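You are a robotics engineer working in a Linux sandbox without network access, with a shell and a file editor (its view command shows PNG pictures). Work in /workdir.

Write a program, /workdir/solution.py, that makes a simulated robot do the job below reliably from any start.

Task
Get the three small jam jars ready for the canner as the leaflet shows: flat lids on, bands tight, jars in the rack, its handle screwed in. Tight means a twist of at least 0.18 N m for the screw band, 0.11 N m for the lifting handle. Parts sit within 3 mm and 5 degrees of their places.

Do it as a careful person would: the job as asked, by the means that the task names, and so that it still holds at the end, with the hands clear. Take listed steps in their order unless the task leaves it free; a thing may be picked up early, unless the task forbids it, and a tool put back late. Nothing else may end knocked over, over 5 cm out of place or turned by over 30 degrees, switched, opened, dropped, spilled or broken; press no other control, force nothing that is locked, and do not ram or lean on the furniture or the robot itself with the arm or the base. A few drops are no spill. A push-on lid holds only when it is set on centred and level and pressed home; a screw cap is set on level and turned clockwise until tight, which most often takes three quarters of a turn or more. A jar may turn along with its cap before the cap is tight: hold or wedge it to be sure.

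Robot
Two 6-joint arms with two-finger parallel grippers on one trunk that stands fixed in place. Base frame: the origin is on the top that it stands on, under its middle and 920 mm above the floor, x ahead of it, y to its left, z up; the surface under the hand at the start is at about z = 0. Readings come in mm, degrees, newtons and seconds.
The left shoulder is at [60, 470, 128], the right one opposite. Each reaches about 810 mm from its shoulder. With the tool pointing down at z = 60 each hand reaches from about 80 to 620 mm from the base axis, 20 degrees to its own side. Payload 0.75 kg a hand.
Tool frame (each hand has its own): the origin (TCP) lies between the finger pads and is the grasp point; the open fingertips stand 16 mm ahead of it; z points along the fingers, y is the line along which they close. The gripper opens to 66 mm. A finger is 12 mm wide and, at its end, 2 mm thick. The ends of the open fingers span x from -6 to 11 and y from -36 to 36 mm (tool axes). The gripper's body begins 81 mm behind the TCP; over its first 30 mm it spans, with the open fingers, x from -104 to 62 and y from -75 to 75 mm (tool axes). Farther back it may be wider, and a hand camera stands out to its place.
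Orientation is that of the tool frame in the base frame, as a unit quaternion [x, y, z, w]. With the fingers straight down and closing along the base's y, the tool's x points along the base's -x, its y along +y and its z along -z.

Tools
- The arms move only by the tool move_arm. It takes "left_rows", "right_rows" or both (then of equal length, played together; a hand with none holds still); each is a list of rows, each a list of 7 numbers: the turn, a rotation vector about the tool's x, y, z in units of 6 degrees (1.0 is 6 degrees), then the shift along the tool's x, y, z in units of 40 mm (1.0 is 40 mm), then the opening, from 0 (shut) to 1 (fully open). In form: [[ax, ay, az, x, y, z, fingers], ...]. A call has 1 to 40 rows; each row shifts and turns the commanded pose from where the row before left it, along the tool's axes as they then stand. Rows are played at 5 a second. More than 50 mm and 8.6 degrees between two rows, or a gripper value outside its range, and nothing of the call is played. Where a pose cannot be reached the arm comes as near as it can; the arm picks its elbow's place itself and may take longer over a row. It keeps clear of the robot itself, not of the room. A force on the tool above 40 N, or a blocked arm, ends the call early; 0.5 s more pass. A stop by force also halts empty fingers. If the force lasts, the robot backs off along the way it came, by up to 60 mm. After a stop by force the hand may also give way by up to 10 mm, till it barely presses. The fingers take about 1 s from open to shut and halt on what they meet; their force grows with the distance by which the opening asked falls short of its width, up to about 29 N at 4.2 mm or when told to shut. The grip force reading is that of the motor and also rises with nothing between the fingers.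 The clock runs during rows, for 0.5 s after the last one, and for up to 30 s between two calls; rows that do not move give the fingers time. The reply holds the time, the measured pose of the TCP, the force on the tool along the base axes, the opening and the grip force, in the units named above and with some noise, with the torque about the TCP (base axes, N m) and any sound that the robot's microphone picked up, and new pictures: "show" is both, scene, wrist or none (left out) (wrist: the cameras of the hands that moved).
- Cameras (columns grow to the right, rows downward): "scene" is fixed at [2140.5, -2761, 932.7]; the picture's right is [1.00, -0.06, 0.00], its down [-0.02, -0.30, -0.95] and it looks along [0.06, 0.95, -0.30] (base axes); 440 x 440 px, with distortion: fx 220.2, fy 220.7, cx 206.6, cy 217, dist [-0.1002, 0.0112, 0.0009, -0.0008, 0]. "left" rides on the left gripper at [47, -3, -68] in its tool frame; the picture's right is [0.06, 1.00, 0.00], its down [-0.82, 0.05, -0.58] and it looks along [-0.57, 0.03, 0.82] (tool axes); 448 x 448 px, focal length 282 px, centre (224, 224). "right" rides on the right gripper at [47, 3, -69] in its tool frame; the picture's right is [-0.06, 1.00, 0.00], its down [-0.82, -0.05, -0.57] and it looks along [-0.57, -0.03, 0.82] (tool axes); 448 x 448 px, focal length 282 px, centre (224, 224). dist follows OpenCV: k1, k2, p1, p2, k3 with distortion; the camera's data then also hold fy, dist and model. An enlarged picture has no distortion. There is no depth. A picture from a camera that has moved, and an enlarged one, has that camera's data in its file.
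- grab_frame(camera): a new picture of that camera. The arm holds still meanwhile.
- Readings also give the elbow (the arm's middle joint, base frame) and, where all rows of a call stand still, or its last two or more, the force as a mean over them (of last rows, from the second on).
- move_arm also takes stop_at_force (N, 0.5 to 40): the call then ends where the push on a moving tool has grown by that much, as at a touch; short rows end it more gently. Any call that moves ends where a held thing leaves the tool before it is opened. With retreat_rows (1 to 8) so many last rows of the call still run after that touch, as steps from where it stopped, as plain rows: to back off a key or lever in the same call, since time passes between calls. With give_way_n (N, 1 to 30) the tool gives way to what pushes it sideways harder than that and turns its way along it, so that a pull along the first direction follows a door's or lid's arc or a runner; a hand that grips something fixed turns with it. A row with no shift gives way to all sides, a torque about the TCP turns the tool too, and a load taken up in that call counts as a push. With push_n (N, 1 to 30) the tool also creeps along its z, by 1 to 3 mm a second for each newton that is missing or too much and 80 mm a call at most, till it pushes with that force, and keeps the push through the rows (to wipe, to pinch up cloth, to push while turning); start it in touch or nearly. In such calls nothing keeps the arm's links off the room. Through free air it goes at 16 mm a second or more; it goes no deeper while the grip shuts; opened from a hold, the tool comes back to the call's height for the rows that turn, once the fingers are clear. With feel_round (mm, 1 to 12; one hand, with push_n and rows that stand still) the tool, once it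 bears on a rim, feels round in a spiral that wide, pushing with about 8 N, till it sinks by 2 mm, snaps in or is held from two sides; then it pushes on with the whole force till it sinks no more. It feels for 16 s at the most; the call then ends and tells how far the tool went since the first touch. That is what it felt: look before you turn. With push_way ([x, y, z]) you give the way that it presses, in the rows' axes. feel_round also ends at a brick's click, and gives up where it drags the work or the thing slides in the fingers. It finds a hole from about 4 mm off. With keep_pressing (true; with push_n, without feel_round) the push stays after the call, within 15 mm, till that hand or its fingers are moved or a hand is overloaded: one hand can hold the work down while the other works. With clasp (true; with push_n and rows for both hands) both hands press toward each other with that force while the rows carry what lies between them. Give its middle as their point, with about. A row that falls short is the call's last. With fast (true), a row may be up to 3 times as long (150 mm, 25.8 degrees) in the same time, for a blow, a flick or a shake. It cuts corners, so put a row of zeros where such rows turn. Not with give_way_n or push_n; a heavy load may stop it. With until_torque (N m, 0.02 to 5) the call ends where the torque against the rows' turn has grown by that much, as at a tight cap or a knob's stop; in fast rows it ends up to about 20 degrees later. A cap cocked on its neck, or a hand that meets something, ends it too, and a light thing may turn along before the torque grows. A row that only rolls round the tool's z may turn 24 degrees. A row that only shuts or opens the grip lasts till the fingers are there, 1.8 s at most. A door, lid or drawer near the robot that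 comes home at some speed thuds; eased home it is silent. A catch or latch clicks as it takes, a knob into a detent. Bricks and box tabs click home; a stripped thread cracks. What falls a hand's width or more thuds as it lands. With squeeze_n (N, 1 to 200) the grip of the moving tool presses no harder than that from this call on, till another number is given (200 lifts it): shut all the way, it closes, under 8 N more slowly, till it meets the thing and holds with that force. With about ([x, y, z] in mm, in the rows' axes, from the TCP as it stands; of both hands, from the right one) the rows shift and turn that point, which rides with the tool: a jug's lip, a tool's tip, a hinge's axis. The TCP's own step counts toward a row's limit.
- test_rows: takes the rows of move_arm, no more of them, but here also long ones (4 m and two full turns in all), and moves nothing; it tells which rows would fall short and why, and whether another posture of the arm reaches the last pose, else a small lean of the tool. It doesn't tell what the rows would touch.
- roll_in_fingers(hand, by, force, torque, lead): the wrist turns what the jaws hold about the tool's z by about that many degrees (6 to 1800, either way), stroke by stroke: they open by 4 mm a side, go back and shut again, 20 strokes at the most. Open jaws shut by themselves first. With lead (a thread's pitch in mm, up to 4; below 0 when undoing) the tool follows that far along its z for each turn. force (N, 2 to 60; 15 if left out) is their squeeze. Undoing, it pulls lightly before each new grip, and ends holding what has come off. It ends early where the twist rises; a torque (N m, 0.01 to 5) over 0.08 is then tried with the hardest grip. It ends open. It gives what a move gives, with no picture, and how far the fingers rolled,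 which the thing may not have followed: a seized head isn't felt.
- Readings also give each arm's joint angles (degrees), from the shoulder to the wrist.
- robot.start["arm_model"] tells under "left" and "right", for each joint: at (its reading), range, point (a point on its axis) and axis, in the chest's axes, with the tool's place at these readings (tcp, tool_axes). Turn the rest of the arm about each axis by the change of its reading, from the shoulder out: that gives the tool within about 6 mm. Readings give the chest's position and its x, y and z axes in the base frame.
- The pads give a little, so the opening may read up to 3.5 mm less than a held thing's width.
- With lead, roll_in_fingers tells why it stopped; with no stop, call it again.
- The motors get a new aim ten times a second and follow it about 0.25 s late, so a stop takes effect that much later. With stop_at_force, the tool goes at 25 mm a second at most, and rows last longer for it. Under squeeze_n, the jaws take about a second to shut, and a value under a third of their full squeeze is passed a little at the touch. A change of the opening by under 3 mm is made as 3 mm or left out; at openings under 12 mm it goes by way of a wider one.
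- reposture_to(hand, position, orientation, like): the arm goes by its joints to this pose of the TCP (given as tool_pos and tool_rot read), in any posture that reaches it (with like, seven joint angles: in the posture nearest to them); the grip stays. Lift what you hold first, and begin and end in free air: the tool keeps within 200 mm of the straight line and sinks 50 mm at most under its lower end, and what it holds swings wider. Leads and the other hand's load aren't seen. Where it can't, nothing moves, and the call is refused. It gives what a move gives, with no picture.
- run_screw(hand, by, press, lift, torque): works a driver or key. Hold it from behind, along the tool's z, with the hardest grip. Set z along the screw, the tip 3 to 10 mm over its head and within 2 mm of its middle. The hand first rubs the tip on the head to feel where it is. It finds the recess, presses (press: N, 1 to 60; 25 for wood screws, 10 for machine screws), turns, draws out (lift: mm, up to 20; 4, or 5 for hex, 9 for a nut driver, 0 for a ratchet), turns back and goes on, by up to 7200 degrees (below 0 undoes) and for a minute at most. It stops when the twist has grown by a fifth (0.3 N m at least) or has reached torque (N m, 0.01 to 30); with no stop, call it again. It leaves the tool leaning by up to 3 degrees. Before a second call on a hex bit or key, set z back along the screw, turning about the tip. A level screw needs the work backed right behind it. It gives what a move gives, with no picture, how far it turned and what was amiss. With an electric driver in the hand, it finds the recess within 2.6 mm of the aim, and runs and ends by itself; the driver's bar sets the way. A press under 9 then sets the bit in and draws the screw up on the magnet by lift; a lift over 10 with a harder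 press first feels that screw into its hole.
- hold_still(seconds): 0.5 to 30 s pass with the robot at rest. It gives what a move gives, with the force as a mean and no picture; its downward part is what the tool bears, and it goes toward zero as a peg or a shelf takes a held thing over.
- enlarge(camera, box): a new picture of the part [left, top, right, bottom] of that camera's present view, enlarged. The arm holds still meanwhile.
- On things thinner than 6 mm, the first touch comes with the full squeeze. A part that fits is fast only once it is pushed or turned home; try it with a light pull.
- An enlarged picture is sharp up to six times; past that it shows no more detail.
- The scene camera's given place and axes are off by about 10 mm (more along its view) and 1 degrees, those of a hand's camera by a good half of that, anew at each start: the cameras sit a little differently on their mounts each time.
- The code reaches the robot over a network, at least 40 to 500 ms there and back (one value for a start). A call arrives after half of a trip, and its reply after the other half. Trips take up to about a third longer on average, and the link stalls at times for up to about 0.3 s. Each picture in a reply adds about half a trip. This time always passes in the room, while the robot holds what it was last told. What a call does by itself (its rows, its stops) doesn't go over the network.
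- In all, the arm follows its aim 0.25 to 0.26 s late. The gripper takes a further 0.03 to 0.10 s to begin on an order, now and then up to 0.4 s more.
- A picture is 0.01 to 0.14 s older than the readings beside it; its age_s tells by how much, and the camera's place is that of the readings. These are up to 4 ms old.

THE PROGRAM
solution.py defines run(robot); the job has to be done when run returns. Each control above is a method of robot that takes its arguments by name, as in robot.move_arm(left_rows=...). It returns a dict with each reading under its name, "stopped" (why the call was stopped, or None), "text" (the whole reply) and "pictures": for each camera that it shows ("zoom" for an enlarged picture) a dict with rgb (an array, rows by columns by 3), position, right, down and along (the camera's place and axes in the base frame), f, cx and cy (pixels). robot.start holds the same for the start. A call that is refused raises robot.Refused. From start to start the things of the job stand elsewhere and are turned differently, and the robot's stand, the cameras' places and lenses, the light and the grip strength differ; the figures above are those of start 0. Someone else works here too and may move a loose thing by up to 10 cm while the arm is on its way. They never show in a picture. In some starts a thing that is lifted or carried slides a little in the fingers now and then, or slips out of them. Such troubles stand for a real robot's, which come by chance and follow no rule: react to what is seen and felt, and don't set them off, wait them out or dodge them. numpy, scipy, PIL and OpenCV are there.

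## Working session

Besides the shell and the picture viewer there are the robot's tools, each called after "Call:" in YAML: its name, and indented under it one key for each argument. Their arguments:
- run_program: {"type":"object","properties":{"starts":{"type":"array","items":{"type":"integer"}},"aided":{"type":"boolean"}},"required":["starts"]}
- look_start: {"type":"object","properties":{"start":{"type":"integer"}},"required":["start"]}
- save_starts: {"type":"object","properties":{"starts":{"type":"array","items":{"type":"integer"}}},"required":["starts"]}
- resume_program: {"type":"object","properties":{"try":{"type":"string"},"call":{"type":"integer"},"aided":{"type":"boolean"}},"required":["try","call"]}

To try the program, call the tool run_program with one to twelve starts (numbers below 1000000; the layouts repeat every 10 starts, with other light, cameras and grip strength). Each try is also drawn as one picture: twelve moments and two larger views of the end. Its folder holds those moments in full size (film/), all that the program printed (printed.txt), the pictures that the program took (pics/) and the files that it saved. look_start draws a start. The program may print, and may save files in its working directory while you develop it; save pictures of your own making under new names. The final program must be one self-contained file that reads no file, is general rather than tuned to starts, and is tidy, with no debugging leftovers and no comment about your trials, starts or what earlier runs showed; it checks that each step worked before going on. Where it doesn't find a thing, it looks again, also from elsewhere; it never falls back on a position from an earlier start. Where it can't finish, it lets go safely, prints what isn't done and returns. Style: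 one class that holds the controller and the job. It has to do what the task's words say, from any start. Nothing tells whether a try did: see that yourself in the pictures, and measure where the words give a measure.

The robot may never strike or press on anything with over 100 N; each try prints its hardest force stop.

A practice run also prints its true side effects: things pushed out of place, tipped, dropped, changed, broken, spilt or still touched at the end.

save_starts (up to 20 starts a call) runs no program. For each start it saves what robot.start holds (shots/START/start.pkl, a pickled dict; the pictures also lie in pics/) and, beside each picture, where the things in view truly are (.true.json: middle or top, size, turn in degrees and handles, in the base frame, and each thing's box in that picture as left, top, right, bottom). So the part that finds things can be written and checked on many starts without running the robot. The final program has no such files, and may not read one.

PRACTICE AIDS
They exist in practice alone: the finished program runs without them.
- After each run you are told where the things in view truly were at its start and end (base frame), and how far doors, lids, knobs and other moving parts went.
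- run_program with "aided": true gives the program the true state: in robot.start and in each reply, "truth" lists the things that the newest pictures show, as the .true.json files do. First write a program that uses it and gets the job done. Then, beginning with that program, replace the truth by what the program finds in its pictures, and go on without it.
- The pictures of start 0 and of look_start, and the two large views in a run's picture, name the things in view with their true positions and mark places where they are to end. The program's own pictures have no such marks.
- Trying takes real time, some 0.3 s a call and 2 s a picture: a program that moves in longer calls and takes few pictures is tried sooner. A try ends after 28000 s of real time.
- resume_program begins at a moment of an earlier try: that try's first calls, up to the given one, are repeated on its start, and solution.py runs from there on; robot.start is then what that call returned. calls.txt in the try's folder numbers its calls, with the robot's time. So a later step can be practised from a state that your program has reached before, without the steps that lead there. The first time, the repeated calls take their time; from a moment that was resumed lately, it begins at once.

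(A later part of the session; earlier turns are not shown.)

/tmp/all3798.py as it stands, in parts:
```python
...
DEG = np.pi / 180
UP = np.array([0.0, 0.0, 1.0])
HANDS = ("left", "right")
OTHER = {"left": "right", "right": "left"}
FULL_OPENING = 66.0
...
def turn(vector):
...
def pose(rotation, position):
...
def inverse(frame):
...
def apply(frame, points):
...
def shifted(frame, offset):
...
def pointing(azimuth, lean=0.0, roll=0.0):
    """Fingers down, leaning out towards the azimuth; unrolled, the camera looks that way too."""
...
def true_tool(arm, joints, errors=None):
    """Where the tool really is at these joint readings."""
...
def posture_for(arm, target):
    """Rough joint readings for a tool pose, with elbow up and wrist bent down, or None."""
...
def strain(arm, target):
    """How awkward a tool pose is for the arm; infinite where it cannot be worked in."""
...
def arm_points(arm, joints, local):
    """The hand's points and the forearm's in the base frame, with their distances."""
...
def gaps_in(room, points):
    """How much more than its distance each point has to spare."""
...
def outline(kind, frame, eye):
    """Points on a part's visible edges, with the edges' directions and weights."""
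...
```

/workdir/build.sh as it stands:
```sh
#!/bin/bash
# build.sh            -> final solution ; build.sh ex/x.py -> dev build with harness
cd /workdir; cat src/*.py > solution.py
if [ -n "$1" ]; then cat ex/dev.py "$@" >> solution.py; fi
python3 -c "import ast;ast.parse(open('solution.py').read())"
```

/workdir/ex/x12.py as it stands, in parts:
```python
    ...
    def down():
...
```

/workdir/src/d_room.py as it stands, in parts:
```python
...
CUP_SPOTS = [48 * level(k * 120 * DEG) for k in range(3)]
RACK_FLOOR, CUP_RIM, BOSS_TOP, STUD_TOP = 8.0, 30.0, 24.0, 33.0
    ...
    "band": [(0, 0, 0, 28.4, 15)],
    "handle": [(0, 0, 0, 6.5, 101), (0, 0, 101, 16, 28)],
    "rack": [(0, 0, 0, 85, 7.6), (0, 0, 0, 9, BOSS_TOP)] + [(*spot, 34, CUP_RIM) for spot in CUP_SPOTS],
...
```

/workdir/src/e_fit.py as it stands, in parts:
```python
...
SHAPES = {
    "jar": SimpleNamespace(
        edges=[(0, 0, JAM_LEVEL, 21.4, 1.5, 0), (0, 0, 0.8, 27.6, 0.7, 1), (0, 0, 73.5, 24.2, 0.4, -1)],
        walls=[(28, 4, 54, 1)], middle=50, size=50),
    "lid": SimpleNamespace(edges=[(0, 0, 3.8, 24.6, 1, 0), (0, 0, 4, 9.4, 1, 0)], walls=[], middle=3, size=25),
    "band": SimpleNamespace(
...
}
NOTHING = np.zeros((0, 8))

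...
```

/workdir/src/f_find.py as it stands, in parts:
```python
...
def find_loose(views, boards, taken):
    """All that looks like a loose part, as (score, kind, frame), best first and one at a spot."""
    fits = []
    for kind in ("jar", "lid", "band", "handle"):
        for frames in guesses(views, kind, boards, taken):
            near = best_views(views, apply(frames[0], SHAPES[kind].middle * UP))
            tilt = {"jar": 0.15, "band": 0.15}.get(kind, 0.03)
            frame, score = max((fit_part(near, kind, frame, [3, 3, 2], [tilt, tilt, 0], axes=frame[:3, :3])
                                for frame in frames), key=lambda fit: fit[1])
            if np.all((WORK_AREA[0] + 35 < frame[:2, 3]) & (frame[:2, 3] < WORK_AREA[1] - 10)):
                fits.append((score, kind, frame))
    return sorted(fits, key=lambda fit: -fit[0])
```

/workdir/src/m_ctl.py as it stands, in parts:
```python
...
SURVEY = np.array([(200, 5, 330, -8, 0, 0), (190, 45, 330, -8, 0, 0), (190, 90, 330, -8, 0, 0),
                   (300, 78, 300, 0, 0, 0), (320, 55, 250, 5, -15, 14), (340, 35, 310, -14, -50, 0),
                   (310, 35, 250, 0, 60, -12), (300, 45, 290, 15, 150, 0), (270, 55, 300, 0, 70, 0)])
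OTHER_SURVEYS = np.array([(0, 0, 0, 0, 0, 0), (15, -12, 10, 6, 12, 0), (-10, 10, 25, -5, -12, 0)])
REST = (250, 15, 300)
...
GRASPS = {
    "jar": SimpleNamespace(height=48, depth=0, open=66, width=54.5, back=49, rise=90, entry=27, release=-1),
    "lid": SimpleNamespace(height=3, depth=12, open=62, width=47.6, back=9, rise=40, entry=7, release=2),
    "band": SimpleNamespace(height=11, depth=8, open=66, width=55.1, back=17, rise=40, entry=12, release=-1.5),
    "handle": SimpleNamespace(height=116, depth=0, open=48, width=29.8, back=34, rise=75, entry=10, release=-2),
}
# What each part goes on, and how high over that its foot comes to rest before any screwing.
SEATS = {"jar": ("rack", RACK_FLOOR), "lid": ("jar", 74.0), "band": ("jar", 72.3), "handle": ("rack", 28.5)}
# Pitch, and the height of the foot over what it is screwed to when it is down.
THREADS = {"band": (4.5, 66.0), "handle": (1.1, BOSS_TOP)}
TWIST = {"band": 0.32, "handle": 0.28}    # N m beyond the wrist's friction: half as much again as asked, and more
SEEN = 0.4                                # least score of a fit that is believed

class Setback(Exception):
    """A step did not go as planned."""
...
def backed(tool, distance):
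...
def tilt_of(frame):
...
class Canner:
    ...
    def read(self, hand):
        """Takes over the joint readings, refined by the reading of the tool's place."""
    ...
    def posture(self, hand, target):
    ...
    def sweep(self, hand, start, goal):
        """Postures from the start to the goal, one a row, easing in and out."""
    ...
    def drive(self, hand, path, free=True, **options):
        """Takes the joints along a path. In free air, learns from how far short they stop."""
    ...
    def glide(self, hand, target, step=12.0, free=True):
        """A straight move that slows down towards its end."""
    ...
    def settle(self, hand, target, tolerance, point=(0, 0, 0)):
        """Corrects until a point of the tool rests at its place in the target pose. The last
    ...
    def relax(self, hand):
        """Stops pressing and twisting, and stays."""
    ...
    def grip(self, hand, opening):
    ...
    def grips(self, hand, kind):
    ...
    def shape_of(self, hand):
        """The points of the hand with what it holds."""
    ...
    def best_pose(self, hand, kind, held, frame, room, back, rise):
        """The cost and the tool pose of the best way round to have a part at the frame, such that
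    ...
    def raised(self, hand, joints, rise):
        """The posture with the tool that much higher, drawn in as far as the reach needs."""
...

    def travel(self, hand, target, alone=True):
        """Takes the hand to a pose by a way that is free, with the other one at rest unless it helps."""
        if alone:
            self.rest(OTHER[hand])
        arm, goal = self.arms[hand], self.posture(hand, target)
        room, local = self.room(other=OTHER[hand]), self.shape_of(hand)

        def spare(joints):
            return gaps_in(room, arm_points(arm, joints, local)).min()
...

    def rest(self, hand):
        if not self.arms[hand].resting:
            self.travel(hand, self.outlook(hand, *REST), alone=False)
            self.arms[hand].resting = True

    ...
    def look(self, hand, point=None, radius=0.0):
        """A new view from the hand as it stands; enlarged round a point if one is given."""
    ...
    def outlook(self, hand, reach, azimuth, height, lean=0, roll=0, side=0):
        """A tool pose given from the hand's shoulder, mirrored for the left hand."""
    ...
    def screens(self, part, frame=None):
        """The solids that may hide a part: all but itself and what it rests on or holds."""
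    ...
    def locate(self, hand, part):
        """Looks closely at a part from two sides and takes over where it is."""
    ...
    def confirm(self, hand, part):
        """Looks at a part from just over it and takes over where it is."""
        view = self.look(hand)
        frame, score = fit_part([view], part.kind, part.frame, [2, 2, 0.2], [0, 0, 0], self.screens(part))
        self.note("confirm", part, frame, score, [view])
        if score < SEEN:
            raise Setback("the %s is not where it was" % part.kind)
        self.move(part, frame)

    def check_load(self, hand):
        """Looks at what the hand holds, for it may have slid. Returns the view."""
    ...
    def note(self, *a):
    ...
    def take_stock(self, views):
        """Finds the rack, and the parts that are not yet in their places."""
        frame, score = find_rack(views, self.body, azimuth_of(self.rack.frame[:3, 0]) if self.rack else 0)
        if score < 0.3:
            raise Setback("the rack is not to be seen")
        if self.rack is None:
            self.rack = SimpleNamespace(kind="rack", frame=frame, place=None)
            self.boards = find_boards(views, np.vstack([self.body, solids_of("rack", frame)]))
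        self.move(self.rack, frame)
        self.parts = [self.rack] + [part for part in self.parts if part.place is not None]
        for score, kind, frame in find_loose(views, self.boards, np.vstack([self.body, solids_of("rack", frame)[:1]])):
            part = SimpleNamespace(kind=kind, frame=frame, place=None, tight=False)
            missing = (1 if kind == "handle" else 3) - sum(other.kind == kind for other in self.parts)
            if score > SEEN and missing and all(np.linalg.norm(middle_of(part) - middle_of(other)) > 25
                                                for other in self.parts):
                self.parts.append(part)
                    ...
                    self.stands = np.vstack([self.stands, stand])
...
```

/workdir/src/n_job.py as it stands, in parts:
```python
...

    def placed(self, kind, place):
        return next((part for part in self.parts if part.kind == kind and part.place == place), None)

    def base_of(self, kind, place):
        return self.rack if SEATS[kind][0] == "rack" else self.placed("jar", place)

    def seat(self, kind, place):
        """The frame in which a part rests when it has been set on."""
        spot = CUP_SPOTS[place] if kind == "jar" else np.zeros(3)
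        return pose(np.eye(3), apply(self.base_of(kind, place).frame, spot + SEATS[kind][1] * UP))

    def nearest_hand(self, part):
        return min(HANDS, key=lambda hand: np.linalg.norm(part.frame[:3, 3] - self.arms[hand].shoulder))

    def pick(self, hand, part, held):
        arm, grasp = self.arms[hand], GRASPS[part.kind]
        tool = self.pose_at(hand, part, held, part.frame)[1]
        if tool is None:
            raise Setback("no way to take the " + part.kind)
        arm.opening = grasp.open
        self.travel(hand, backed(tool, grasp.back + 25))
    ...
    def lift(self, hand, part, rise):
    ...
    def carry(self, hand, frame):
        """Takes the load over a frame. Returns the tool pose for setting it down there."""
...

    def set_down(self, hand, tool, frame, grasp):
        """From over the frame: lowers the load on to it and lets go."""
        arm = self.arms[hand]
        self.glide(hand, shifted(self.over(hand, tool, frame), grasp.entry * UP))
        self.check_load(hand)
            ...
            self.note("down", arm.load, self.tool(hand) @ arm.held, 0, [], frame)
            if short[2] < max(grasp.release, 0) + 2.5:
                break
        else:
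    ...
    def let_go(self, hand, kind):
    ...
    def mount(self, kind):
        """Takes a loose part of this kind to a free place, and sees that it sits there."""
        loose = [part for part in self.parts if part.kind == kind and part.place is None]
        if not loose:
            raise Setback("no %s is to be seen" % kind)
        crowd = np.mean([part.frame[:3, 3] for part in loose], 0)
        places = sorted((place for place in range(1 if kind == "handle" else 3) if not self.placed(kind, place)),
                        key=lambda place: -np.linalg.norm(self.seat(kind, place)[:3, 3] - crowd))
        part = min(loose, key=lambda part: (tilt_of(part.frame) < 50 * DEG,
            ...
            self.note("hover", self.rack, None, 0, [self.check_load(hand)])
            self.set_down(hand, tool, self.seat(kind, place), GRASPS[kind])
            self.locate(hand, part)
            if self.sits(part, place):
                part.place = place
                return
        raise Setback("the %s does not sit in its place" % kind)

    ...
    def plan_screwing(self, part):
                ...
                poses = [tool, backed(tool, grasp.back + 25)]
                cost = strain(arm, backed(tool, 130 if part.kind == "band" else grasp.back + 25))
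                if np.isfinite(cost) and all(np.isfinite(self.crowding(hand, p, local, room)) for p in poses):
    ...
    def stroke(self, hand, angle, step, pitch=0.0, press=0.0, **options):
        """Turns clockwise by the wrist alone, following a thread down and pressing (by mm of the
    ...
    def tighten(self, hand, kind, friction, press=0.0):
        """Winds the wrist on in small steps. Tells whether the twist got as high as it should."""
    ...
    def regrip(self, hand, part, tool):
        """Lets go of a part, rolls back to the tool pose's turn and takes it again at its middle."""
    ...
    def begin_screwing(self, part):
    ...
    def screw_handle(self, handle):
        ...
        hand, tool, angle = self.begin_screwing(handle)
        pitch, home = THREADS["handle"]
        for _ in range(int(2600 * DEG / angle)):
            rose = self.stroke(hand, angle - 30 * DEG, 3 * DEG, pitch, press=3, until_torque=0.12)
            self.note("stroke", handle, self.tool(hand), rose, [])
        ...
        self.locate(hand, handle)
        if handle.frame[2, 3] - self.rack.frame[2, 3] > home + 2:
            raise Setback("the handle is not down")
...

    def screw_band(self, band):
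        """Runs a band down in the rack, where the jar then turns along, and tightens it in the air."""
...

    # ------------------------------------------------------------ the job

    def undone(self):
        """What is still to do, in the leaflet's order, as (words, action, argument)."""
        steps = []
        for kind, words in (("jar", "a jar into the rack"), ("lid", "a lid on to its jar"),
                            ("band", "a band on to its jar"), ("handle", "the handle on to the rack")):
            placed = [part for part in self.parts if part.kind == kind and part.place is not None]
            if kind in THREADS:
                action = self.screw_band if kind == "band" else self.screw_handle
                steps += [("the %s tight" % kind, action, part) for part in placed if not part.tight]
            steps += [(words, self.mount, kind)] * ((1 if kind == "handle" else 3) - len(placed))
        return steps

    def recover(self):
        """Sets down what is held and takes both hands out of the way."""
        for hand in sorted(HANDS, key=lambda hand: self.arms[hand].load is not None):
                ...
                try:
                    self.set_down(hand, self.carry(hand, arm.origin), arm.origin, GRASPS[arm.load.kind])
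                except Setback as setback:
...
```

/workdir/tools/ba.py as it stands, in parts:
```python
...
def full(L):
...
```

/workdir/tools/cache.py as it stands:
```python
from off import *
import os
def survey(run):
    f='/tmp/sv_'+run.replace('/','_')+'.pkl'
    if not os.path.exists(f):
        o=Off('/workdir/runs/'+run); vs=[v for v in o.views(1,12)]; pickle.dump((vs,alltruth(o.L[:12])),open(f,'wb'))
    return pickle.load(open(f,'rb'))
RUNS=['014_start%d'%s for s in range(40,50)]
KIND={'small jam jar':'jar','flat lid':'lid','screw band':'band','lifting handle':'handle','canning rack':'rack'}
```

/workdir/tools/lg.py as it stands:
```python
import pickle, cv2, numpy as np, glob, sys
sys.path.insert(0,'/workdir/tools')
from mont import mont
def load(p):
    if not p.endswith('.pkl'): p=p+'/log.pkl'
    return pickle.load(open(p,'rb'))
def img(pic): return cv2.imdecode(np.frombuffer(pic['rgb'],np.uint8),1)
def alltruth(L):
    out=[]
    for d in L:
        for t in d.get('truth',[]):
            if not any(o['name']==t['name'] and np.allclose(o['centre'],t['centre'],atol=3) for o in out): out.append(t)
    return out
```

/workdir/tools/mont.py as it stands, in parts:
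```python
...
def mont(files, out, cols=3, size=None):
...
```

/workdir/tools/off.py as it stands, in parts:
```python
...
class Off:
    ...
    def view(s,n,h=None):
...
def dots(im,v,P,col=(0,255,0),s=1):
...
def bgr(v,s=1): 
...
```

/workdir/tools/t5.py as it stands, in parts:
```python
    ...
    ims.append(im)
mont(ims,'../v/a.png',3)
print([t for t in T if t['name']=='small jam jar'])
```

```bash
cd /workdir; python3 - <<'E'
s=open('src/m_ctl.py').read()
old=s[s.index("    def travel(self"):s.index("    def rest(self")]
new='''    def routes(self, hand, goal):
        """Lists of postures by which to go to the goal: the plainest first, then scattered ones."""
        arm, draws = self.arms[hand], np.random.default_rng(0)
        yield [goal]
        for rise in (40, 90, 150):
            first, last = (self.raised(hand, joints, rise) for joints in (arm.joints, goal))
            yield from ([first, goal], [last, goal], [first, last, goal])
        yield [first, self.posture(hand, self.outlook(hand, *REST)), last, goal]
        for _ in range(120):
            via = arm.joints + draws.uniform() * (goal - arm.joints) + draws.normal(size=6) * [15, 15, 20, 8, 8, 0] * DEG
            if np.isfinite(strain(arm, true_tool(arm, via))) and via[4] > 15 * DEG:
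                yield [via, goal]

    def travel(self, hand, target, alone=True):
        """Takes the hand to a pose by a way that is free, with the other one at rest unless it helps."""
        if alone:
            self.rest(OTHER[hand])
        arm, goal = self.arms[hand], self.posture(hand, target)
        room, local = self.room(other=OTHER[hand]), self.shape_of(hand)

        def spare(joints):
            return gaps_in(room, arm_points(arm, joints, local)).min()

        ends = [(joints, spare(joints) - 3) for joints in (arm.joints, goal)]
        best, chosen = -14, None
        for route in self.routes(hand, goal):
            path, worst = np.vstack([self.sweep(hand, *leg) for leg in zip([arm.joints] + route, route)]), np.inf
            for joints in path:
                wanted = min(15, *(gap + np.linalg.norm((joints - end) * [60, 60, 50, 30, 30, 10]) for end, gap in ends))
                if (worst := min(worst, spare(joints) - wanted)) <= best:
                    break
            else:
                best, chosen = worst, path
            if best >= 0:
                break
        self.note("route", None, None, best, [])
        if chosen is None:
            raise Setback("no free way for the %s hand" % hand)
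        self.drive(hand, chosen)

'''
s=s.replace(old,new)
open('src/m_ctl.py','w').write(s)
E
cd tools; python3 fake.py 41 | sed 's/  */ /g; s/pick //g; s/\. / /g; s/\.\]/]/g' | grep -v 'array\|let go\| lid \|File\|~~' | cut -c1-200; cd ..; ./build.sh ex/full.py
```

```text
== 41
 left jar [265 193 10] lean 20 q [ 41 2 105 23 78 -113]
 left jar [ 82 172 0] lean 20 q [ 97 -5 116 -16 75 113]
 left jar [185 233 10] lean 0 q [ 61 -15 121 3 72 1]
 route -9
 right band [ 140 -341 10] lean 0 screw right 320
 right band [ 257 -417 0] lean 0 screw right 320
 left handle [265 93 10] lean 20 q [62 1 96 -1 62 11]
 screw right 320
rows 4008 calls 271 pics 116 cpu 35
```

Call:
run_program:
  starts: [0,1]
  aided: true

```text
start 0: the program ran to its end; ended at 558 s after 260 calls; force stops 0; side effects: wj jam0 is still touched; wj flat lid2 is still touched; picture: runs/021_start0/film.png
truly, at the start (base frame, mm): canning rack middle [157.0, -18.0, 17.0], turned 93.0 degrees; small jam jar middle [327.0, -220.0, 38.0], turned -46.0 degrees; small jam jar middle [20.0, -191.0, 38.0], turned 45.0 degrees; small jam jar middle [158.0, -287.0, 48.0], turned 97.0 degrees; jam board middle [187.0, -243.0, 20.0], turned 97.0 degrees; band board middle [166.0, 200.0, 12.0], turned 96.0 degrees
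truly, at the end (base frame, mm): canning rack middle [157.0, -18.0, 17.0], turned 93.0 degrees; small jam jar middle [109.0, -21.0, 46.0], turned -55.0 degrees; small jam jar middle [178.0, 24.0, 46.0], turned 89.0 degrees; flat lid middle [182.0, -59.0, 84.0], turned 87.0 degrees; small jam jar middle [182.0, -59.0, 46.0], turned 148.0 degrees; flat lid middle [108.0, -23.0, 88.0], turned 126.0 degrees; lifting handle middle [145.0, -188.0, 75.0], turned 97.0 degrees; band board middle [166.0, 200.0, 12.0], turned 96.0 degrees; jam board middle [187.0, -243.0, 20.0], turned 97.0 degrees; canning rack leaflet middle [-184.0, 146.0, 133.0], turned 91.0 degrees
Setback: the jar is not where it was
  at call 27 ['mount', 'pick', 'take_hold', 'confirm']
Setback: a pose is out of reach
  at call 31 ['survey', 'posture']
Setback: the lid does not go down into its place
  at call 260 ['mount', 'set_down']

start 1: the program ran to its end; ended at 614 s after 291 calls; force stops 0; side effects: none; picture: runs/021_start1/film.png
truly, at the start (base frame, mm): canning rack middle [260.0, -73.0, 17.0], turned -99.0 degrees; flat lid middle [171.0, -235.0, 26.0], turned -90.0 degrees; flat lid middle [256.0, -235.0, 26.0], turned -90.0 degrees; flat lid middle [341.0, -235.0, 26.0], turned -90.0 degrees; screw band middle [263.0, -420.0, 8.0], turned 165.0 degrees; screw band middle [348.0, -311.0, 18.0], turned 59.0 degrees; band board middle [256.0, -285.0, 12.0], turned -90.0 degrees; canning rack leaflet middle [575.0, -245.0, 133.0], turned -86.0 degrees
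truly, at the end (base frame, mm): canning rack middle [260.0, -73.0, 17.0], turned -99.0 degrees; small jam jar middle [242.0, -28.0, 46.0], turned 140.0 degrees; flat lid middle [230.0, -110.0, 84.0], turned -90.0 degrees; small jam jar middle [308.0, -82.0, 46.0], turned 48.0 degrees; flat lid middle [243.0, -27.0, 84.0], turned -71.0 degrees; small jam jar middle [230.0, -111.0, 46.0], turned -10.0 degrees; flat lid middle [308.0, -81.0, 84.0], turned -79.0 degrees; lifting handle middle [271.0, 90.0, 75.0], turned -90.0 degrees; jam board middle [236.0, 150.0, 20.0], turned -90.0 degrees; band board middle [256.0, -285.0, 12.0], turned -90.0 degrees; canning rack leaflet middle [575.0, -245.0, 133.0], turned -86.0 degrees
Setback: the jar is not where it was
  at call 260 ['mount', 'locate']
Setback: a pose is out of reach
  at call 269 ['survey', 'posture']
Setback: the jar is not where it was
  at call 291 ['mount', 'locate']
```

```bash
cd /workdir
cd tools; cat > run.py <<'E'
from off import *
KIND={'small jam jar':'jar','flat lid':'lid','screw band':'band','lifting handle':'handle','canning rack':'rack'}
HC={'jar':38,'lid':2.2,'band':7.5,'handle':64.5,'rack':16.6}
class Run(Off):
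    def __init__(s,name):
        s.path=glob.glob('/workdir/runs/'+name+'*')[0] if not os.path.exists('/workdir/runs/'+name) else '/workdir/runs/'+name
        Off.__init__(s,s.path); s.N=pickle.load(open(s.path+'/notes.pkl','rb')); s.G=np.eye(4)
        st=[n for n in s.N if n['what']=='stock']
        A=[];B=[]
        if st and any('truth' in d for d in s.L):
            T=alltruth(s.L[:st[0]['n']+1])
            for k,F,_ in st[0]['parts']:
                if k in('lid','rack','handle','band') and tilt_of(F)<5*DEG:
                    p=apply(F,HC[k]*UP); t=min(T,key=lambda t:np.linalg.norm(t['centre']-p)+1e3*(KIND.get(t['name'])!=k))
                    if np.linalg.norm(t['centre']-p)<20: A.append(p[:2]); B.append(t['centre'][:2])
            A,B=np.array(A),np.array(B); a,b=A-A.mean(0),B-B.mean(0); th=np.arctan2((a[:,0]*b[:,1]-a[:,1]*b[:,0]).sum(),(a*b).sum()); R=turn(th*UP)
            s.G=pose(R,np.r_[B.mean(0),0]-R@np.r_[A.mean(0),0])
    def truth(s,n,kind,F):
        p=apply(s.G@F,HC[kind]*UP)
        for d in s.L[n:max(n-4,0):-1]:
            c=[t for t in d.get('truth',[]) if KIND.get(t['name'])==kind]
            if c:
                t=min(c,key=lambda t:np.linalg.norm(t['centre']-p)); return t,p-t['centre']
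        return None,None
    def vs(s,note): return [s.view(n,h) for n,h in note['views']]
    def line(s,i):
        n=s.N[i]; k=n['kind']; F=n['frame']; t=''
        if F is not None and k and n['what'] not in('stroke',):
            tr,d=s.truth(n['n'],k,F); t='%s t%.1f'%(F[:3,3].round(1),tilt_of(F)/DEG)
            if tr is not None and n['what']!='down': t+=' err%s/t%s'%(d.round(1),tr['tilt'])
            ref=n['extra'] if n['what'] in('load','down') else n['guess']
            t+=' d%s'%(F[:3,3]-ref[:3,3]).round(1)
        elif n['what']=='stroke':
            d=s.L[n['n']]; h=[h for h in HANDS if h+'_rows' in d['args']][0]; t='%s F%s M%s'%(F[:3,3].round(1),np.round(d[h+'_ft_force']),d[h+'_moment'][2])
        elif n['what']=='setback': t=n['extra'].strip().split('\n')[-1]
        return ' '.join(('%d[%d] %s %s %.2f %s'%(i,n['n'],n['what'],k or '',n['score'],t)).split())
E
cat > an.py <<'E'
from run import *
r=Run(sys.argv[1]); lo,hi=(int(sys.argv[2]),int(sys.argv[3])) if len(sys.argv)>3 else (0,9999); tw=[]
for i,n in enumerate(r.N):
    if not lo<=n['n']<=hi or n['what']=='hover' or n['what']=='route' and n['score']>=0: continue
    if n['what']=='twist': tw.append('%.2f'%n['score']); continue
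    if tw: print('   twist',*tw); tw=[]
    print(r.line(i))
if tw: print('   twist',*tw)
E
cat > sh.py <<'E'
from run import *
ims=[]
for a in sys.argv[1:]:
    if '_' in a: r=Run(a); continue
    n=r.N[int(a)]
    for v in r.vs(n):
        im=bgr(v); F=n['frame'] if n['frame'] is not None else n['guess']
        if F is not None: dots(im,v,outline(n['kind'],F,v.camera[:3,3])[0][::2])
        cv2.putText(im,'%s %s %.2f'%(a,n['what'],n['score']),(3,14),0,.5,(0,255,255)); ims.append(im)
mont(ims,'../v/a.png',min(4,len(ims)),448 if len(ims)<9 else 360)
E
python3 an.py 021_start0; python3 an.py 021_start1 200 300
```

```text
0[11] stock 0.00
4[18] locate jar 0.61 [ 17.4 -193.7 -0.9] t0.1 err[ 0.1 -0. -0.9]/t0 d[ 2.5 -13.5 -4.2]
7[24] locate rack 0.63 [153.1 -20.4 0. ] t0.1 err[-0.4 -0.3 -0.4]/t0 d[-0.4 0.8 0.9]
9[27] confirm jar 0.26 [ 20.5 -195.6 -1. ] t0.1 err[ 43.1 -35.9 -1. ]/t0 d[ 3. -1.9 -0.1]
10[27] setback 0.00 <run_path>.Setback: the jar is not where it was
12[31] setback 0.00 <run_path>.Setback: a pose is out of reach
13[40] stock 0.00
17[47] locate jar 0.65 [ -22.9 -160.2 -0.3] t0.1 err[-0. -0.3 -0.3]/t0 d[0.6 0.3 1.7]
20[54] locate rack 0.61 [153. -20.2 -0.2] t0.1 err[-0.5 -0.1 -0.6]/t0 d[-0.3 1.2 0.5]
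22[57] confirm jar 0.64 [ -23.2 -160.2 -0.6] t0.1 err[-0.3 -0.4 -0.6]/t0 d[-0.3 -0.1 -0.2]
24[65] load jar 0.65 [175.6 22.3 95.2] t1.2 err[ 0.3 0.2 -0.8]/t0 d[ 0.5 0.4 -0. ]
26[68] load jar 0.66 [174.8 22.9 33.7] t0.1 err[ 0.5 0.9 -1.3]/t1 d[-0.1 0.3 -0.2]
27[77] down jar 0.00 [174.1 23. 7.5] t0.1 d[-0.6 0.5 -0.2]
30[86] locate jar 0.65 [174. 22.6 7.6] t0.2 err[-0.5 0.6 -0.4]/t0 d[-0.2 -0.4 0. ]
33[92] locate jar 0.58 [ 324.4 -220.6 0.5] t0.1 err[-0.1 0.8 0.5]/t0 d[1.6 0.6 1.6]
36[98] locate rack 0.65 [153.2 -20.2 -0.2] t0.1 err[-0.3 -0.1 -0.6]/t0 d[ 0.2 0. -0.1]
38[101] confirm jar 0.57 [ 324.3 -220.5 0.1] t0.1 err[-0.2 0.9 0.1]/t0 d[-0.1 0.1 -0.4]
40[109] load jar 0.70 [106.5 -22.1 97.3] t0.9 err[ 0.3 0.8 -0.7]/t0 d[ 0.6 -0. -0.3]
42[112] load jar 0.70 [105. -22.8 34. ] t0.1 err[ 0.5 0.6 -1. ]/t1 d[-0.2 0.1 0.2]
43[113] down jar 0.00 [105.8 -22.6 7.7] t0.3 d[ 0.5 0.2 -0.2]
46[122] locate jar 0.60 [105.2 -22.2 7.4] t0.4 err[-0.1 -0. -0.6]/t0 d[-0.5 0.4 -0.3]
49[128] locate jar 0.61 [ 155.9 -288.7 10.3] t0.2 err[0.1 0.3 0.3]/t0 d[-1. 0.1 -0.1]
52[134] locate rack 0.63 [153. -20.3 0.4] t0.2 err[-0.5 -0.2 0. ]/t0 d[-0.2 -0.1 0.6]
54[137] confirm jar 0.66 [ 155.9 -288.6 9.9] t0.2 err[ 0.1 0.4 -0.1]/t0 d[ 0. 0.1 -0.3]
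56[146] load jar 0.62 [178.6 -60.8 98.2] t0.9 err[-0.5 0.7 -0.8]/t0 d[ 0.6 -0.1 0.1]
58[149] load jar 0.57 [180. -62.4 33.6] t0.3 err[ 0.4 0.8 -0.4]/t1 d[ 0.1 -0. 0.2]
59[153] down jar 0.00 [179.2 -60.5 8. ] t0.2 d[ 0. 0. -0.4]
62[162] locate jar 0.61 [178. -60.4 8.3] t0.2 err[-0.6 0.7 0.3]/t0 d[-1.3 0.1 0.3]
66[169] locate lid 0.64 [166.9 148.8 24. ] t0.1 err[ 0.1 -0.2 0.2]/t0 d[ 0.2 -0.2 -0.1]
69[175] locate jar 0.62 [178.3 -61.4 7.3] t1.0 err[-0.2 0.2 -0.7]/t0 d[ 0.3 -1. -1. ]
71[178] confirm lid 0.55 [166.8 148.8 24.2] t0.1 err[ 0. -0.1 0.4]/t0 d[-0.1 0.1 0.2]
73[186] load lid 0.59 [177.4 -60.8 121.2] t2.6 err[-0.3 0.3 0.4]/t0 d[-0.3 0. -0.1]
75[189] load lid 0.66 [179.7 -59.5 86.5] t0.5 err[-0. 0.5 -0.3]/t2 d[-0. -0. 0.]
76[196] down lid 0.00 [178.2 -60.3 84. ] t0.1 d[-0.5 -0.1 2.7]
79[205] locate lid 0.63 [178.6 -61.2 82.6] t0.3 err[-0.1 -0.2 0.8]/t0 d[ 0.4 -0.9 -1.4]
82[211] locate lid 0.61 [ 82.4 138.9 24.2] t0.1 err[-0.4 -0.7 0.4]/t0 d[-0.2 -0.7 -0.3]
85[217] locate jar 0.62 [105.6 -22.2 7.6] t0.5 err[-0.1 -0.2 -0.4]/t0 d[ 0.5 0. -0.5]
87[220] confirm lid 0.62 [ 82.4 139. 24.2] t0.1 err[-0.4 -0.5 0.4]/t0 d[-0. 0.1 0. ]
89[227] load lid 0.59 [105.1 -22.7 123.1] t0.1 err[-0.4 -0.4 0.3]/t0 d[-0.3 -0. 0.3]
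91[230] load lid 0.60 [105.4 -22.5 88. ] t0.2 err[-0.1 -0.1 0.2]/t0 d[-0. 0.1 0.1]
92[232] down lid 0.00 [104.4 -23.5 86.7] t0.3 d[-0.9 -0.7 5. ]
93[234] down lid 0.00 [105.1 -22. 86.5] t0.2 d[-0.2 0.8 4.9]
94[240] down lid 0.00 [106.4 -23.5 86.5] t0.2 d[ 1.1 -0.7 4.9]
95[244] down lid 0.00 [104.3 -22.3 86.5] t0.5 d[-1. 0.5 4.9]
96[250] down lid 0.00 [105.6 -25.1 86.9] t0.3 d[ 0.3 -2.2 5.2]
97[256] down lid 0.00 [106.4 -23.4 86.5] t0.6 d[ 1.1 -0.6 4.9]
98[260] down lid 0.00 [104.4 -24.8 86.7] t0.3 d[-0.9 -1.9 5.1]
99[260] setback 0.00 <run_path>.Setback: the lid does not go down into its place
79[200] down lid 0.00 [303.4 -79. 85.4] t0.1 d[1.1 0.6 3.6]
82[209] locate lid 0.53 [302.5 -78.9 83. ] t1.0 err[-0.1 -0.2 1.2]/t0 d[-0.9 0.1 -2.5]
85[215] locate lid 0.68 [ 165.8 -232.8 25.2] t0.9 err[ 0.1 -0. 1.4]/t0 d[ 0. -0. 0.6]
88[221] locate jar 0.71 [ 224.7 -109.4 8.2] t0.2 err[0.1 0.4 0.2]/t0 d[ 0.5 -0.1 0.3]
90[224] confirm lid 0.83 [ 166.1 -232.5 24.8] t0.9 err[0.5 0.3 1. ]/t0 d[ 0.3 0.3 -0.3]
92[233] load lid 0.70 [ 226.9 -112.1 123.2] t1.9 err[ 0.2 -0.5 0.4]/t1 d[ 0.2 0.1 -0.2]
94[236] load lid 0.67 [ 224. -111.1 88.6] t0.2 err[ 0.3 0.7 -0.2]/t1 d[ 0.1 0.1 -0. ]
95[239] down lid 0.00 [ 224.7 -108.3 85.6] t0.3 d[-0. 0.9 3.4]
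98[248] locate lid 0.59 [ 224.5 -108.2 83.4] t1.3 err[-0.2 -0.4 1.6]/t0 d[-0.3 0.2 -2.3]
101[254] locate band 0.60 [ 342.9 -308.8 10.6] t0.4 err[ 0.2 -0.1 0.1]/t0 d[ 0.5 -0.2 0.7]
104[260] locate jar 0.30 [238.4 -29.7 10.9] t0.3 err[ 1.6 -3.9 2.9]/t0 d[ 1.7 -3.9 3.1]
105[260] setback 0.00 <run_path>.Setback: the jar is not where it was
107[269] setback 0.00 <run_path>.Setback: a pose is out of reach
108[278] stock 0.00
112[285] locate band 0.62 [ 342.9 -308.8 10.4] t0.4 err[ 0.2 -0.1 -0.1]/t0 d[ 0.8 -0.1 0.3]
115[291] locate jar 0.27 [238.5 -29.7 10.5] t0.3 err[ 1.8 -3.8 2.5]/t0 d[ 1.5 -4.8 2.1]
116[291] setback 0.00 <run_path>.Setback: the jar is not where it was
```

```bash
cd /workdir
python3 - <<'E'
s=open('src/d_room.py').read()
s=s.replace('''    "handle": [(0, 0, 0, 6.5''','''    "closed jar": [(0, 0, -66, 28, 66), (0, 0, 0, 28.4, 15)],    # goes by the frame of its band
    "handle": [(0, 0, 0, 6.5''')
open('src/d_room.py','w').write(s)
s=open('src/e_fit.py').read()
s=s.replace('''NOTHING =''','''SHAPES["closed jar"] = SHAPES["band"]
NOTHING =''')
open('src/e_fit.py','w').write(s)
s=open('src/f_find.py').read()
s=s.replace("WORK_AREA[0] + 35 <","WORK_AREA[0] + 12 <")
open('src/f_find.py','w').write(s)
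s=open('src/m_ctl.py').read()
s=s.replace("(15, -12, 10, 6, 12, 0), (-10, 10, 25, -5, -12, 0)","(15, -12, 10, 6, -10, 0), (-10, 8, 20, 3, -25, 0)")
s=s.replace('''rise=40, entry=7, release=2),''','''rise=40, entry=9, release=3.5),''')
s=s.replace('''    "handle": SimpleNamespace(height=116''','''    "closed jar": SimpleNamespace(height=11, depth=8, open=66, width=55.1, back=17, rise=90, entry=27, release=-1),
    "handle": SimpleNamespace(height=116''')
s=s.replace('''SEATS = {"jar": ("rack", RACK_FLOOR), "lid": ("jar", 74.0), "band": ("jar", 72.3), "handle": ("rack", 28.5)}
# Pitch, and the height of the foot over what it is screwed to when it is down.
THREADS = {"band": (4.5, 66.0), "handle": (1.1, BOSS_TOP)}
TWIST = {"band": 0.32, "handle": 0.28}    # N m beyond the wrist's friction: half as much again as asked, and more
''','''SEATS = {"jar": ("rack", RACK_FLOOR), "lid": ("jar", 74.0), "band": ("lid", -2.3),
         "closed jar": ("rack", RACK_FLOOR + 66), "handle": ("rack", 28.5)}
CUPS, STUD = (0, 1, 2), 3                         # the places on the rack
PITCH = {"closed jar": 4.5, "handle": 1.1}
TWIST = {"closed jar": 0.32, "handle": 0.28}      # N m beyond the wrist's friction; 0.18 and 0.11 are asked
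''')
s=s.replace("[2, 2, 0.2], [0, 0, 0], self.screens(part))","[2, 2, 1], [0, 0, 0], self.screens(part))")
s=s.replace('''            missing = (1 if kind == "handle" else 3) - sum(other.kind == kind for other in self.parts)
''','''            missing = len(self.lacking(kind)) - len(self.loose(kind))
''')
open('src/m_ctl.py','w').write(s)
s=open('src/n_job.py').read()
old=s[s.index("    def placed(self"):s.index("    def nearest_hand")]
s=s.replace(old,'''    def placed(self, kind, place):
        return next((part for part in self.parts if part.place == place and part.kind in (kind, "closed jar")), None)

    def lacking(self, kind):
        """The places that have no part of this kind yet."""
        return [place for place in ((STUD,) if kind == "handle" else CUPS) if not self.placed(kind, place)]

    def loose(self, kind):
        return [part for part in self.parts if part.kind == kind and part.place is None]

    def base_of(self, kind, place):
        return self.rack if SEATS[kind][0] == "rack" else self.placed(SEATS[kind][0], place)

    def seat(self, kind, place):
        """The frame in which a part rests when it has been set on."""
        base = self.base_of(kind, place)
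        spot = CUP_SPOTS[place] if base is self.rack and place != STUD else np.zeros(3)
        return pose(np.eye(3), apply(base.frame, spot + SEATS[kind][1] * UP))

''')
s=s.replace('''    def set_down(self, hand, tool, frame, grasp):
        """From over the frame: lowers the load on to it and lets go."""
        arm = self.arms[hand]
''','''    def set_down(self, hand, tool, frame):
        """From over the frame: lowers the load on to it and lets go."""
        arm, grasp = self.arms[hand], GRASPS[self.arms[hand].load.kind]
''')
s=s.replace("if short[2] < max(grasp.release, 0) + 2.5:","if short[2] < max(grasp.release, 0) + 2.8:")
s=s.replace('''        loose = [part for part in self.parts if part.kind == kind and part.place is None]
        if not loose''','''        loose = self.loose(kind)
        if not loose''')
s=s.replace('''        places = sorted((place for place in range(1 if kind == "handle" else 3) if not self.placed(kind, place)),
                        key=lambda place: -np.linalg.norm(self.seat(kind, place)[:3, 3] - crowd))''','''        places = sorted(self.lacking(kind), key=lambda place: -np.linalg.norm(self.seat(kind, place)[:3, 3] - crowd))''')
s=s.replace("self.set_down(hand, tool, self.seat(kind, place), GRASPS[kind])","self.set_down(hand, tool, self.seat(kind, place))")
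s=s.replace('''                part.place = place
                return
''','''                if kind == "band":
                    self.parts = [other for other in self.parts if other.place != place]
                    part.kind = "closed jar"
                part.place = place
                return
''')
s=s.replace('''backed(tool, 130 if part.kind == "band" else grasp.back + 25))''','''backed(tool, grasp.back + 25 if part.kind == "handle" else 150))''')
s=s.replace('''        pitch, home = THREADS["handle"]
''','')
s=s.replace("3 * DEG, pitch, press=3, until","3 * DEG, PITCH[\"handle\"], press=3, until").replace("> home + 2:","> BOSS_TOP + 2:")
old=s[s.index("    def screw_band"):s.index("    # ------------------------------------------------------------ the job")]
s=s.replace(old,'''    def screw_band(self, jar):
        """Runs a band down in the rack, where the jar then turns along, and tightens it in the air."""
        hand, tool, angle = self.begin_screwing(jar)
        for _ in range(int(1100 * DEG / angle) + 1):
            top = jar.frame[2, 3]
            self.stroke(hand, angle, 6 * DEG, PITCH[jar.kind], press=2)
            self.note("stroke", jar, self.tool(hand), 0, [])
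            self.regrip(hand, jar, tool)
            if top - jar.frame[2, 3] < 0.4 * PITCH[jar.kind] * angle / (2 * np.pi):
                break
        self.tighten_aloft(hand, jar, angle)

    def tighten_aloft(self, hand, jar, angle):
        """Lifts the jar by its band over its cup, holds it with the other hand and tightens."""
        arm, helper, low = self.arms[hand], OTHER[hand], self.tool(hand)
        room, options = self.room([jar]), []
        for rise, lean in itertools.product((115, 135, 155, 180), (90, 80)):
            held = inverse(pose(pointing(0, lean * DEG), -40 * UP))
            cost, side = self.best_pose(helper, "jar", held, shifted(jar.frame, rise * UP), room, 90, 0)
            options.append((cost + rise / 150 + strain(arm, backed(low, rise)), rise, side))
        cost, rise, side = min(options, key=lambda option: option[0])
        if np.isinf(cost):
            raise Setback("no room to hold a jar")
        self.lift(hand, jar, rise)
        self.arms[helper].opening = FULL_OPENING
        self.travel(helper, backed(side, 90), alone=False)
        self.check_load(hand)
        side = pose(side[:3, :3], apply(self.tool(hand) @ arm.held, -40 * UP))
        self.note("aloft", jar, self.tool(hand) @ arm.held, 0, [self.look(helper)])
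        self.glide(helper, backed(side, 50))
        self.settle(helper, backed(side, 50), 1.5)
        self.glide(helper, side, 8)
        self.settle(helper, side, 0.9)
        self.grip(helper, 0)
        if not self.grips(helper, "jar"):
            raise Setback("the jar did not come along with its band")
        tight = any(self.stroke(hand, 38 * DEG, DEG, until_torque=0.08) and self.tighten(hand, jar.kind, 0.04)
                    for _ in range(int(angle / (45 * DEG))))
        self.relax(hand)
        self.let_go(helper, "jar")
        self.rest(helper)
        self.check_load(hand)
        self.set_down(hand, self.tool(hand), self.seat(jar.kind, jar.place))
        self.locate(hand, jar)
        jar.tight = tight

''')
old=s[s.index("    def undone"):s.index("    def recover")]
s=s.replace(old,'''    def undone(self):
        """What is still to do, in the leaflet's order, as (words, action, argument)."""
        def mounting(kind, words):
            return [(words, self.mount, kind)] * len(self.lacking(kind))

        def screwing(kind, words, action):
            return [(words, action, part) for part in self.parts
                    if part.kind == kind and part.place is not None and not part.tight]

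        return (mounting("jar", "a jar into the rack") + mounting("lid", "a lid on to its jar")
                + screwing("closed jar", "a band tight", self.screw_band) + mounting("band", "a band on to its jar")
                + mounting("handle", "the handle on to the rack") + screwing("handle", "the handle tight", self.screw_handle))

''')
s=s.replace("self.carry(hand, arm.origin), arm.origin, GRASPS[arm.load.kind])","self.carry(hand, arm.origin), arm.origin)")
open('src/n_job.py','w').write(s)
E
sed -i "s/^HC={/HC={'closed jar':7.5,/; s/if KIND.get(t\['name'\])==kind\]/if KIND.get(t['name'])==kind.replace('closed jar','band')]/" tools/run.py
cd tools; python3 fake.py 46 | sed 's/  */ /g; s/pick //g; s/\. / /g; s/\.\]/]/g' | grep -v 'array\|let go\| lid ' | cut -c1-200; python3 - <<'E'
from off import *
c=Off('../runs/014_start46').c
print([[np.isfinite(strain(c.arms[h],c.outlook(h,*e)))*1 for e in SURVEY+d for h in HANDS].count(0) for d in OTHER_SURVEYS],[[ (i,np.round(posture_for(c.arms['left'],c.outlook('left',*e))/DEG)) for i,e in enumerate(SURVEY+d) if np.isinf(strain(c.arms['left'],c.outlook('left',*e)))] for d in OTHER_SURVEYS])
E
cd ..; ./build.sh ex/full.py
```

```text
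== 46
 right jar [ 206 -375 30] lean 65 q [-14 -33 145 24 81 78]
 right jar [290 -19 0] lean 0 q [64 32 61 -1 87 2]
 right jar [ 123 -287 10] lean 0 q [ 72 -29 133 -1 76 30]
 File "/workdir/tools/fake.py", line 46, in <module>
 while st:=c.undone(): st[0][1](st[0][2])
 ~~~~~~~~^^^^^^^^^^
 File "/tmp/all4019.py", line 1380, in mount
 raise Setback("the %s does not sit in its place" % kind)

rows 1415 calls 101 pics 50 cpu 19
[1, 0, 4] [[(5, array([ 35.,   8.,  65.,  -1., 123., -51.]))], [], [(1, array([ 53., -26.,  91.,  -1., 121., -26.])), (2, array([ 98., -26.,  91.,  -1., 121., -26.])), (5, array([ 43.,   5.,  64.,  -1., 123., -76.]))]]
```

Call:
run_program:
  starts: [2,4,9]
  aided: true

```text
start 2: the program ran to its end; ended at 1424 s after 672 calls; force stops 0; side effects: none; picture: runs/022_start2/film.png
truly, at the start (base frame, mm): canning rack middle [144.0, -30.0, 17.0], turned 90.0 degrees; screw band middle [207.0, 302.0, 8.0], turned 92.0 degrees; jam board middle [161.0, -232.0, 20.0], turned 91.0 degrees
truly, at the end (base frame, mm): canning rack middle [144.0, -30.0, 17.0], turned 90.0 degrees; small jam jar middle [96.0, -29.0, 46.0], turned 15.0 degrees; flat lid middle [167.0, -71.0, 84.0], turned -77.0 degrees; small jam jar middle [167.0, -71.0, 46.0], turned -174.0 degrees; flat lid middle [96.0, -28.0, 84.0], turned -9.0 degrees; small jam jar middle [168.0, 11.0, 46.0], turned 132.0 degrees; flat lid middle [167.0, 12.0, 84.0], turned 94.0 degrees; screw band middle [96.0, -29.0, 82.0], turned -101.0 degrees; screw band middle [167.0, -71.0, 81.0], turned -143.0 degrees; band board middle [110.0, 191.0, 12.0], turned 80.0 degrees; jam board middle [161.0, -232.0, 20.0], turned 91.0 degrees; canning rack leaflet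 middle [-169.0, 137.0, 133.0], turned 88.0 degrees
Setback: the hand is held off its place
  at call 568 ['screw_band', 'regrip', 'settle']
Setback: the hand is held off its place
  at call 621 ['screw_band', 'tighten_aloft', 'settle']
Setback: the hand is held off its place
  at call 672 ['screw_band', 'begin_screwing', 'take_hold', 'settle']

start 4: the program ran to its end; ended at 1408 s after 667 calls; force stops 0; side effects: wj band2 is still touched; picture: runs/022_start4/film.png
truly, at the start (base frame, mm): flat lid middle [325.0, -232.0, 26.0], turned -76.0 degrees; screw band middle [316.0, -382.0, 18.0], turned 68.0 degrees; canning rack leaflet middle [572.0, -278.0, 133.0], turned -85.0 degrees; band board middle [254.0, -301.0, 12.0], turned -76.0 degrees
truly, at the end (base frame, mm): canning rack middle [270.0, -65.0, 17.0], turned -90.0 degrees; small jam jar middle [318.0, -64.0, 157.0], turned 177.0 degrees; flat lid middle [248.0, -108.0, 84.0], turned -78.0 degrees; small jam jar middle [246.0, -25.0, 46.0], turned -66.0 degrees; flat lid middle [319.0, -64.0, 195.0], turned -170.0 degrees; small jam jar middle [248.0, -107.0, 46.0], turned -29.0 degrees; flat lid middle [246.0, -25.0, 84.0], turned -170.0 degrees; screw band middle [246.0, -25.0, 81.0], turned -171.0 degrees; screw band middle [194.0, -454.0, 8.0], turned -114.0 degrees; screw band middle [318.0, -64.0, 192.0], turned -136.0 degrees; jam board middle [208.0, 151.0, 20.0], turned -99.0 degrees; band board middle [254.0, -301.0, 12.0], turned -76.0 degrees; canning rack leaflet middle [572.0, -278.0, 133.0], turned -85.0 degrees
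Setback: the hand is held off its place
  at call 526 ['screw_band', 'tighten_aloft', 'settle']
Setback: the hand is held off its place
  at call 598 ['screw_band', 'tighten_aloft', 'settle']
Setback: the hand is held off its place
  at call 667 ['screw_band', 'tighten_aloft', 'settle']

start 9: the program ran to its end; ended at 242 s after 60 calls; force stops 0; side effects: none; picture: runs/022_start9/film.png
truly, at the start (base frame, mm): canning rack middle [280.0, -28.0, 17.0], turned -91.0 degrees; flat lid middle [254.0, -207.0, 26.0], turned -96.0 degrees; flat lid middle [339.0, -215.0, 26.0], turned -96.0 degrees; screw band middle [265.0, -391.0, 8.0], turned -159.0 degrees; screw band middle [397.0, -316.0, 8.0], turned -19.0 degrees; band board middle [250.0, -257.0, 12.0], turned -96.0 degrees; canning rack leaflet middle [580.0, -227.0, 133.0], turned -92.0 degrees; jam board middle [216.0, 198.0, 20.0], turned -100.0 degrees
truly, at the end (base frame, mm): canning rack middle [280.0, -28.0, 17.0], turned -91.0 degrees; small jam jar middle [180.0, 293.0, 48.0], turned 2.0 degrees; small jam jar middle [47.0, 190.0, 27.0], turned 76.0 degrees; flat lid middle [254.0, -207.0, 26.0], turned -96.0 degrees; small jam jar middle [257.0, 231.0, 48.0], turned -100.0 degrees; flat lid middle [339.0, -215.0, 26.0], turned -96.0 degrees; screw band middle [265.0, -391.0, 8.0], turned -159.0 degrees; screw band middle [397.0, -316.0, 8.0], turned -19.0 degrees; lifting handle middle [239.0, 133.0, 75.0], turned -100.0 degrees; jam board middle [216.0, 198.0, 20.0], turned -100.0 degrees; band board middle [250.0, -257.0, 12.0], turned -96.0 degrees; canning rack leaflet middle [580.0, -227.0, 133.0], turned -92.0 degrees
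Setback: the jar cannot be taken to its place
  at call 19 ['mount']
Setback: the jar cannot be taken to its place
  at call 39 ['mount']
Setback: the jar cannot be taken to its place
  at call 60 ['mount']
```

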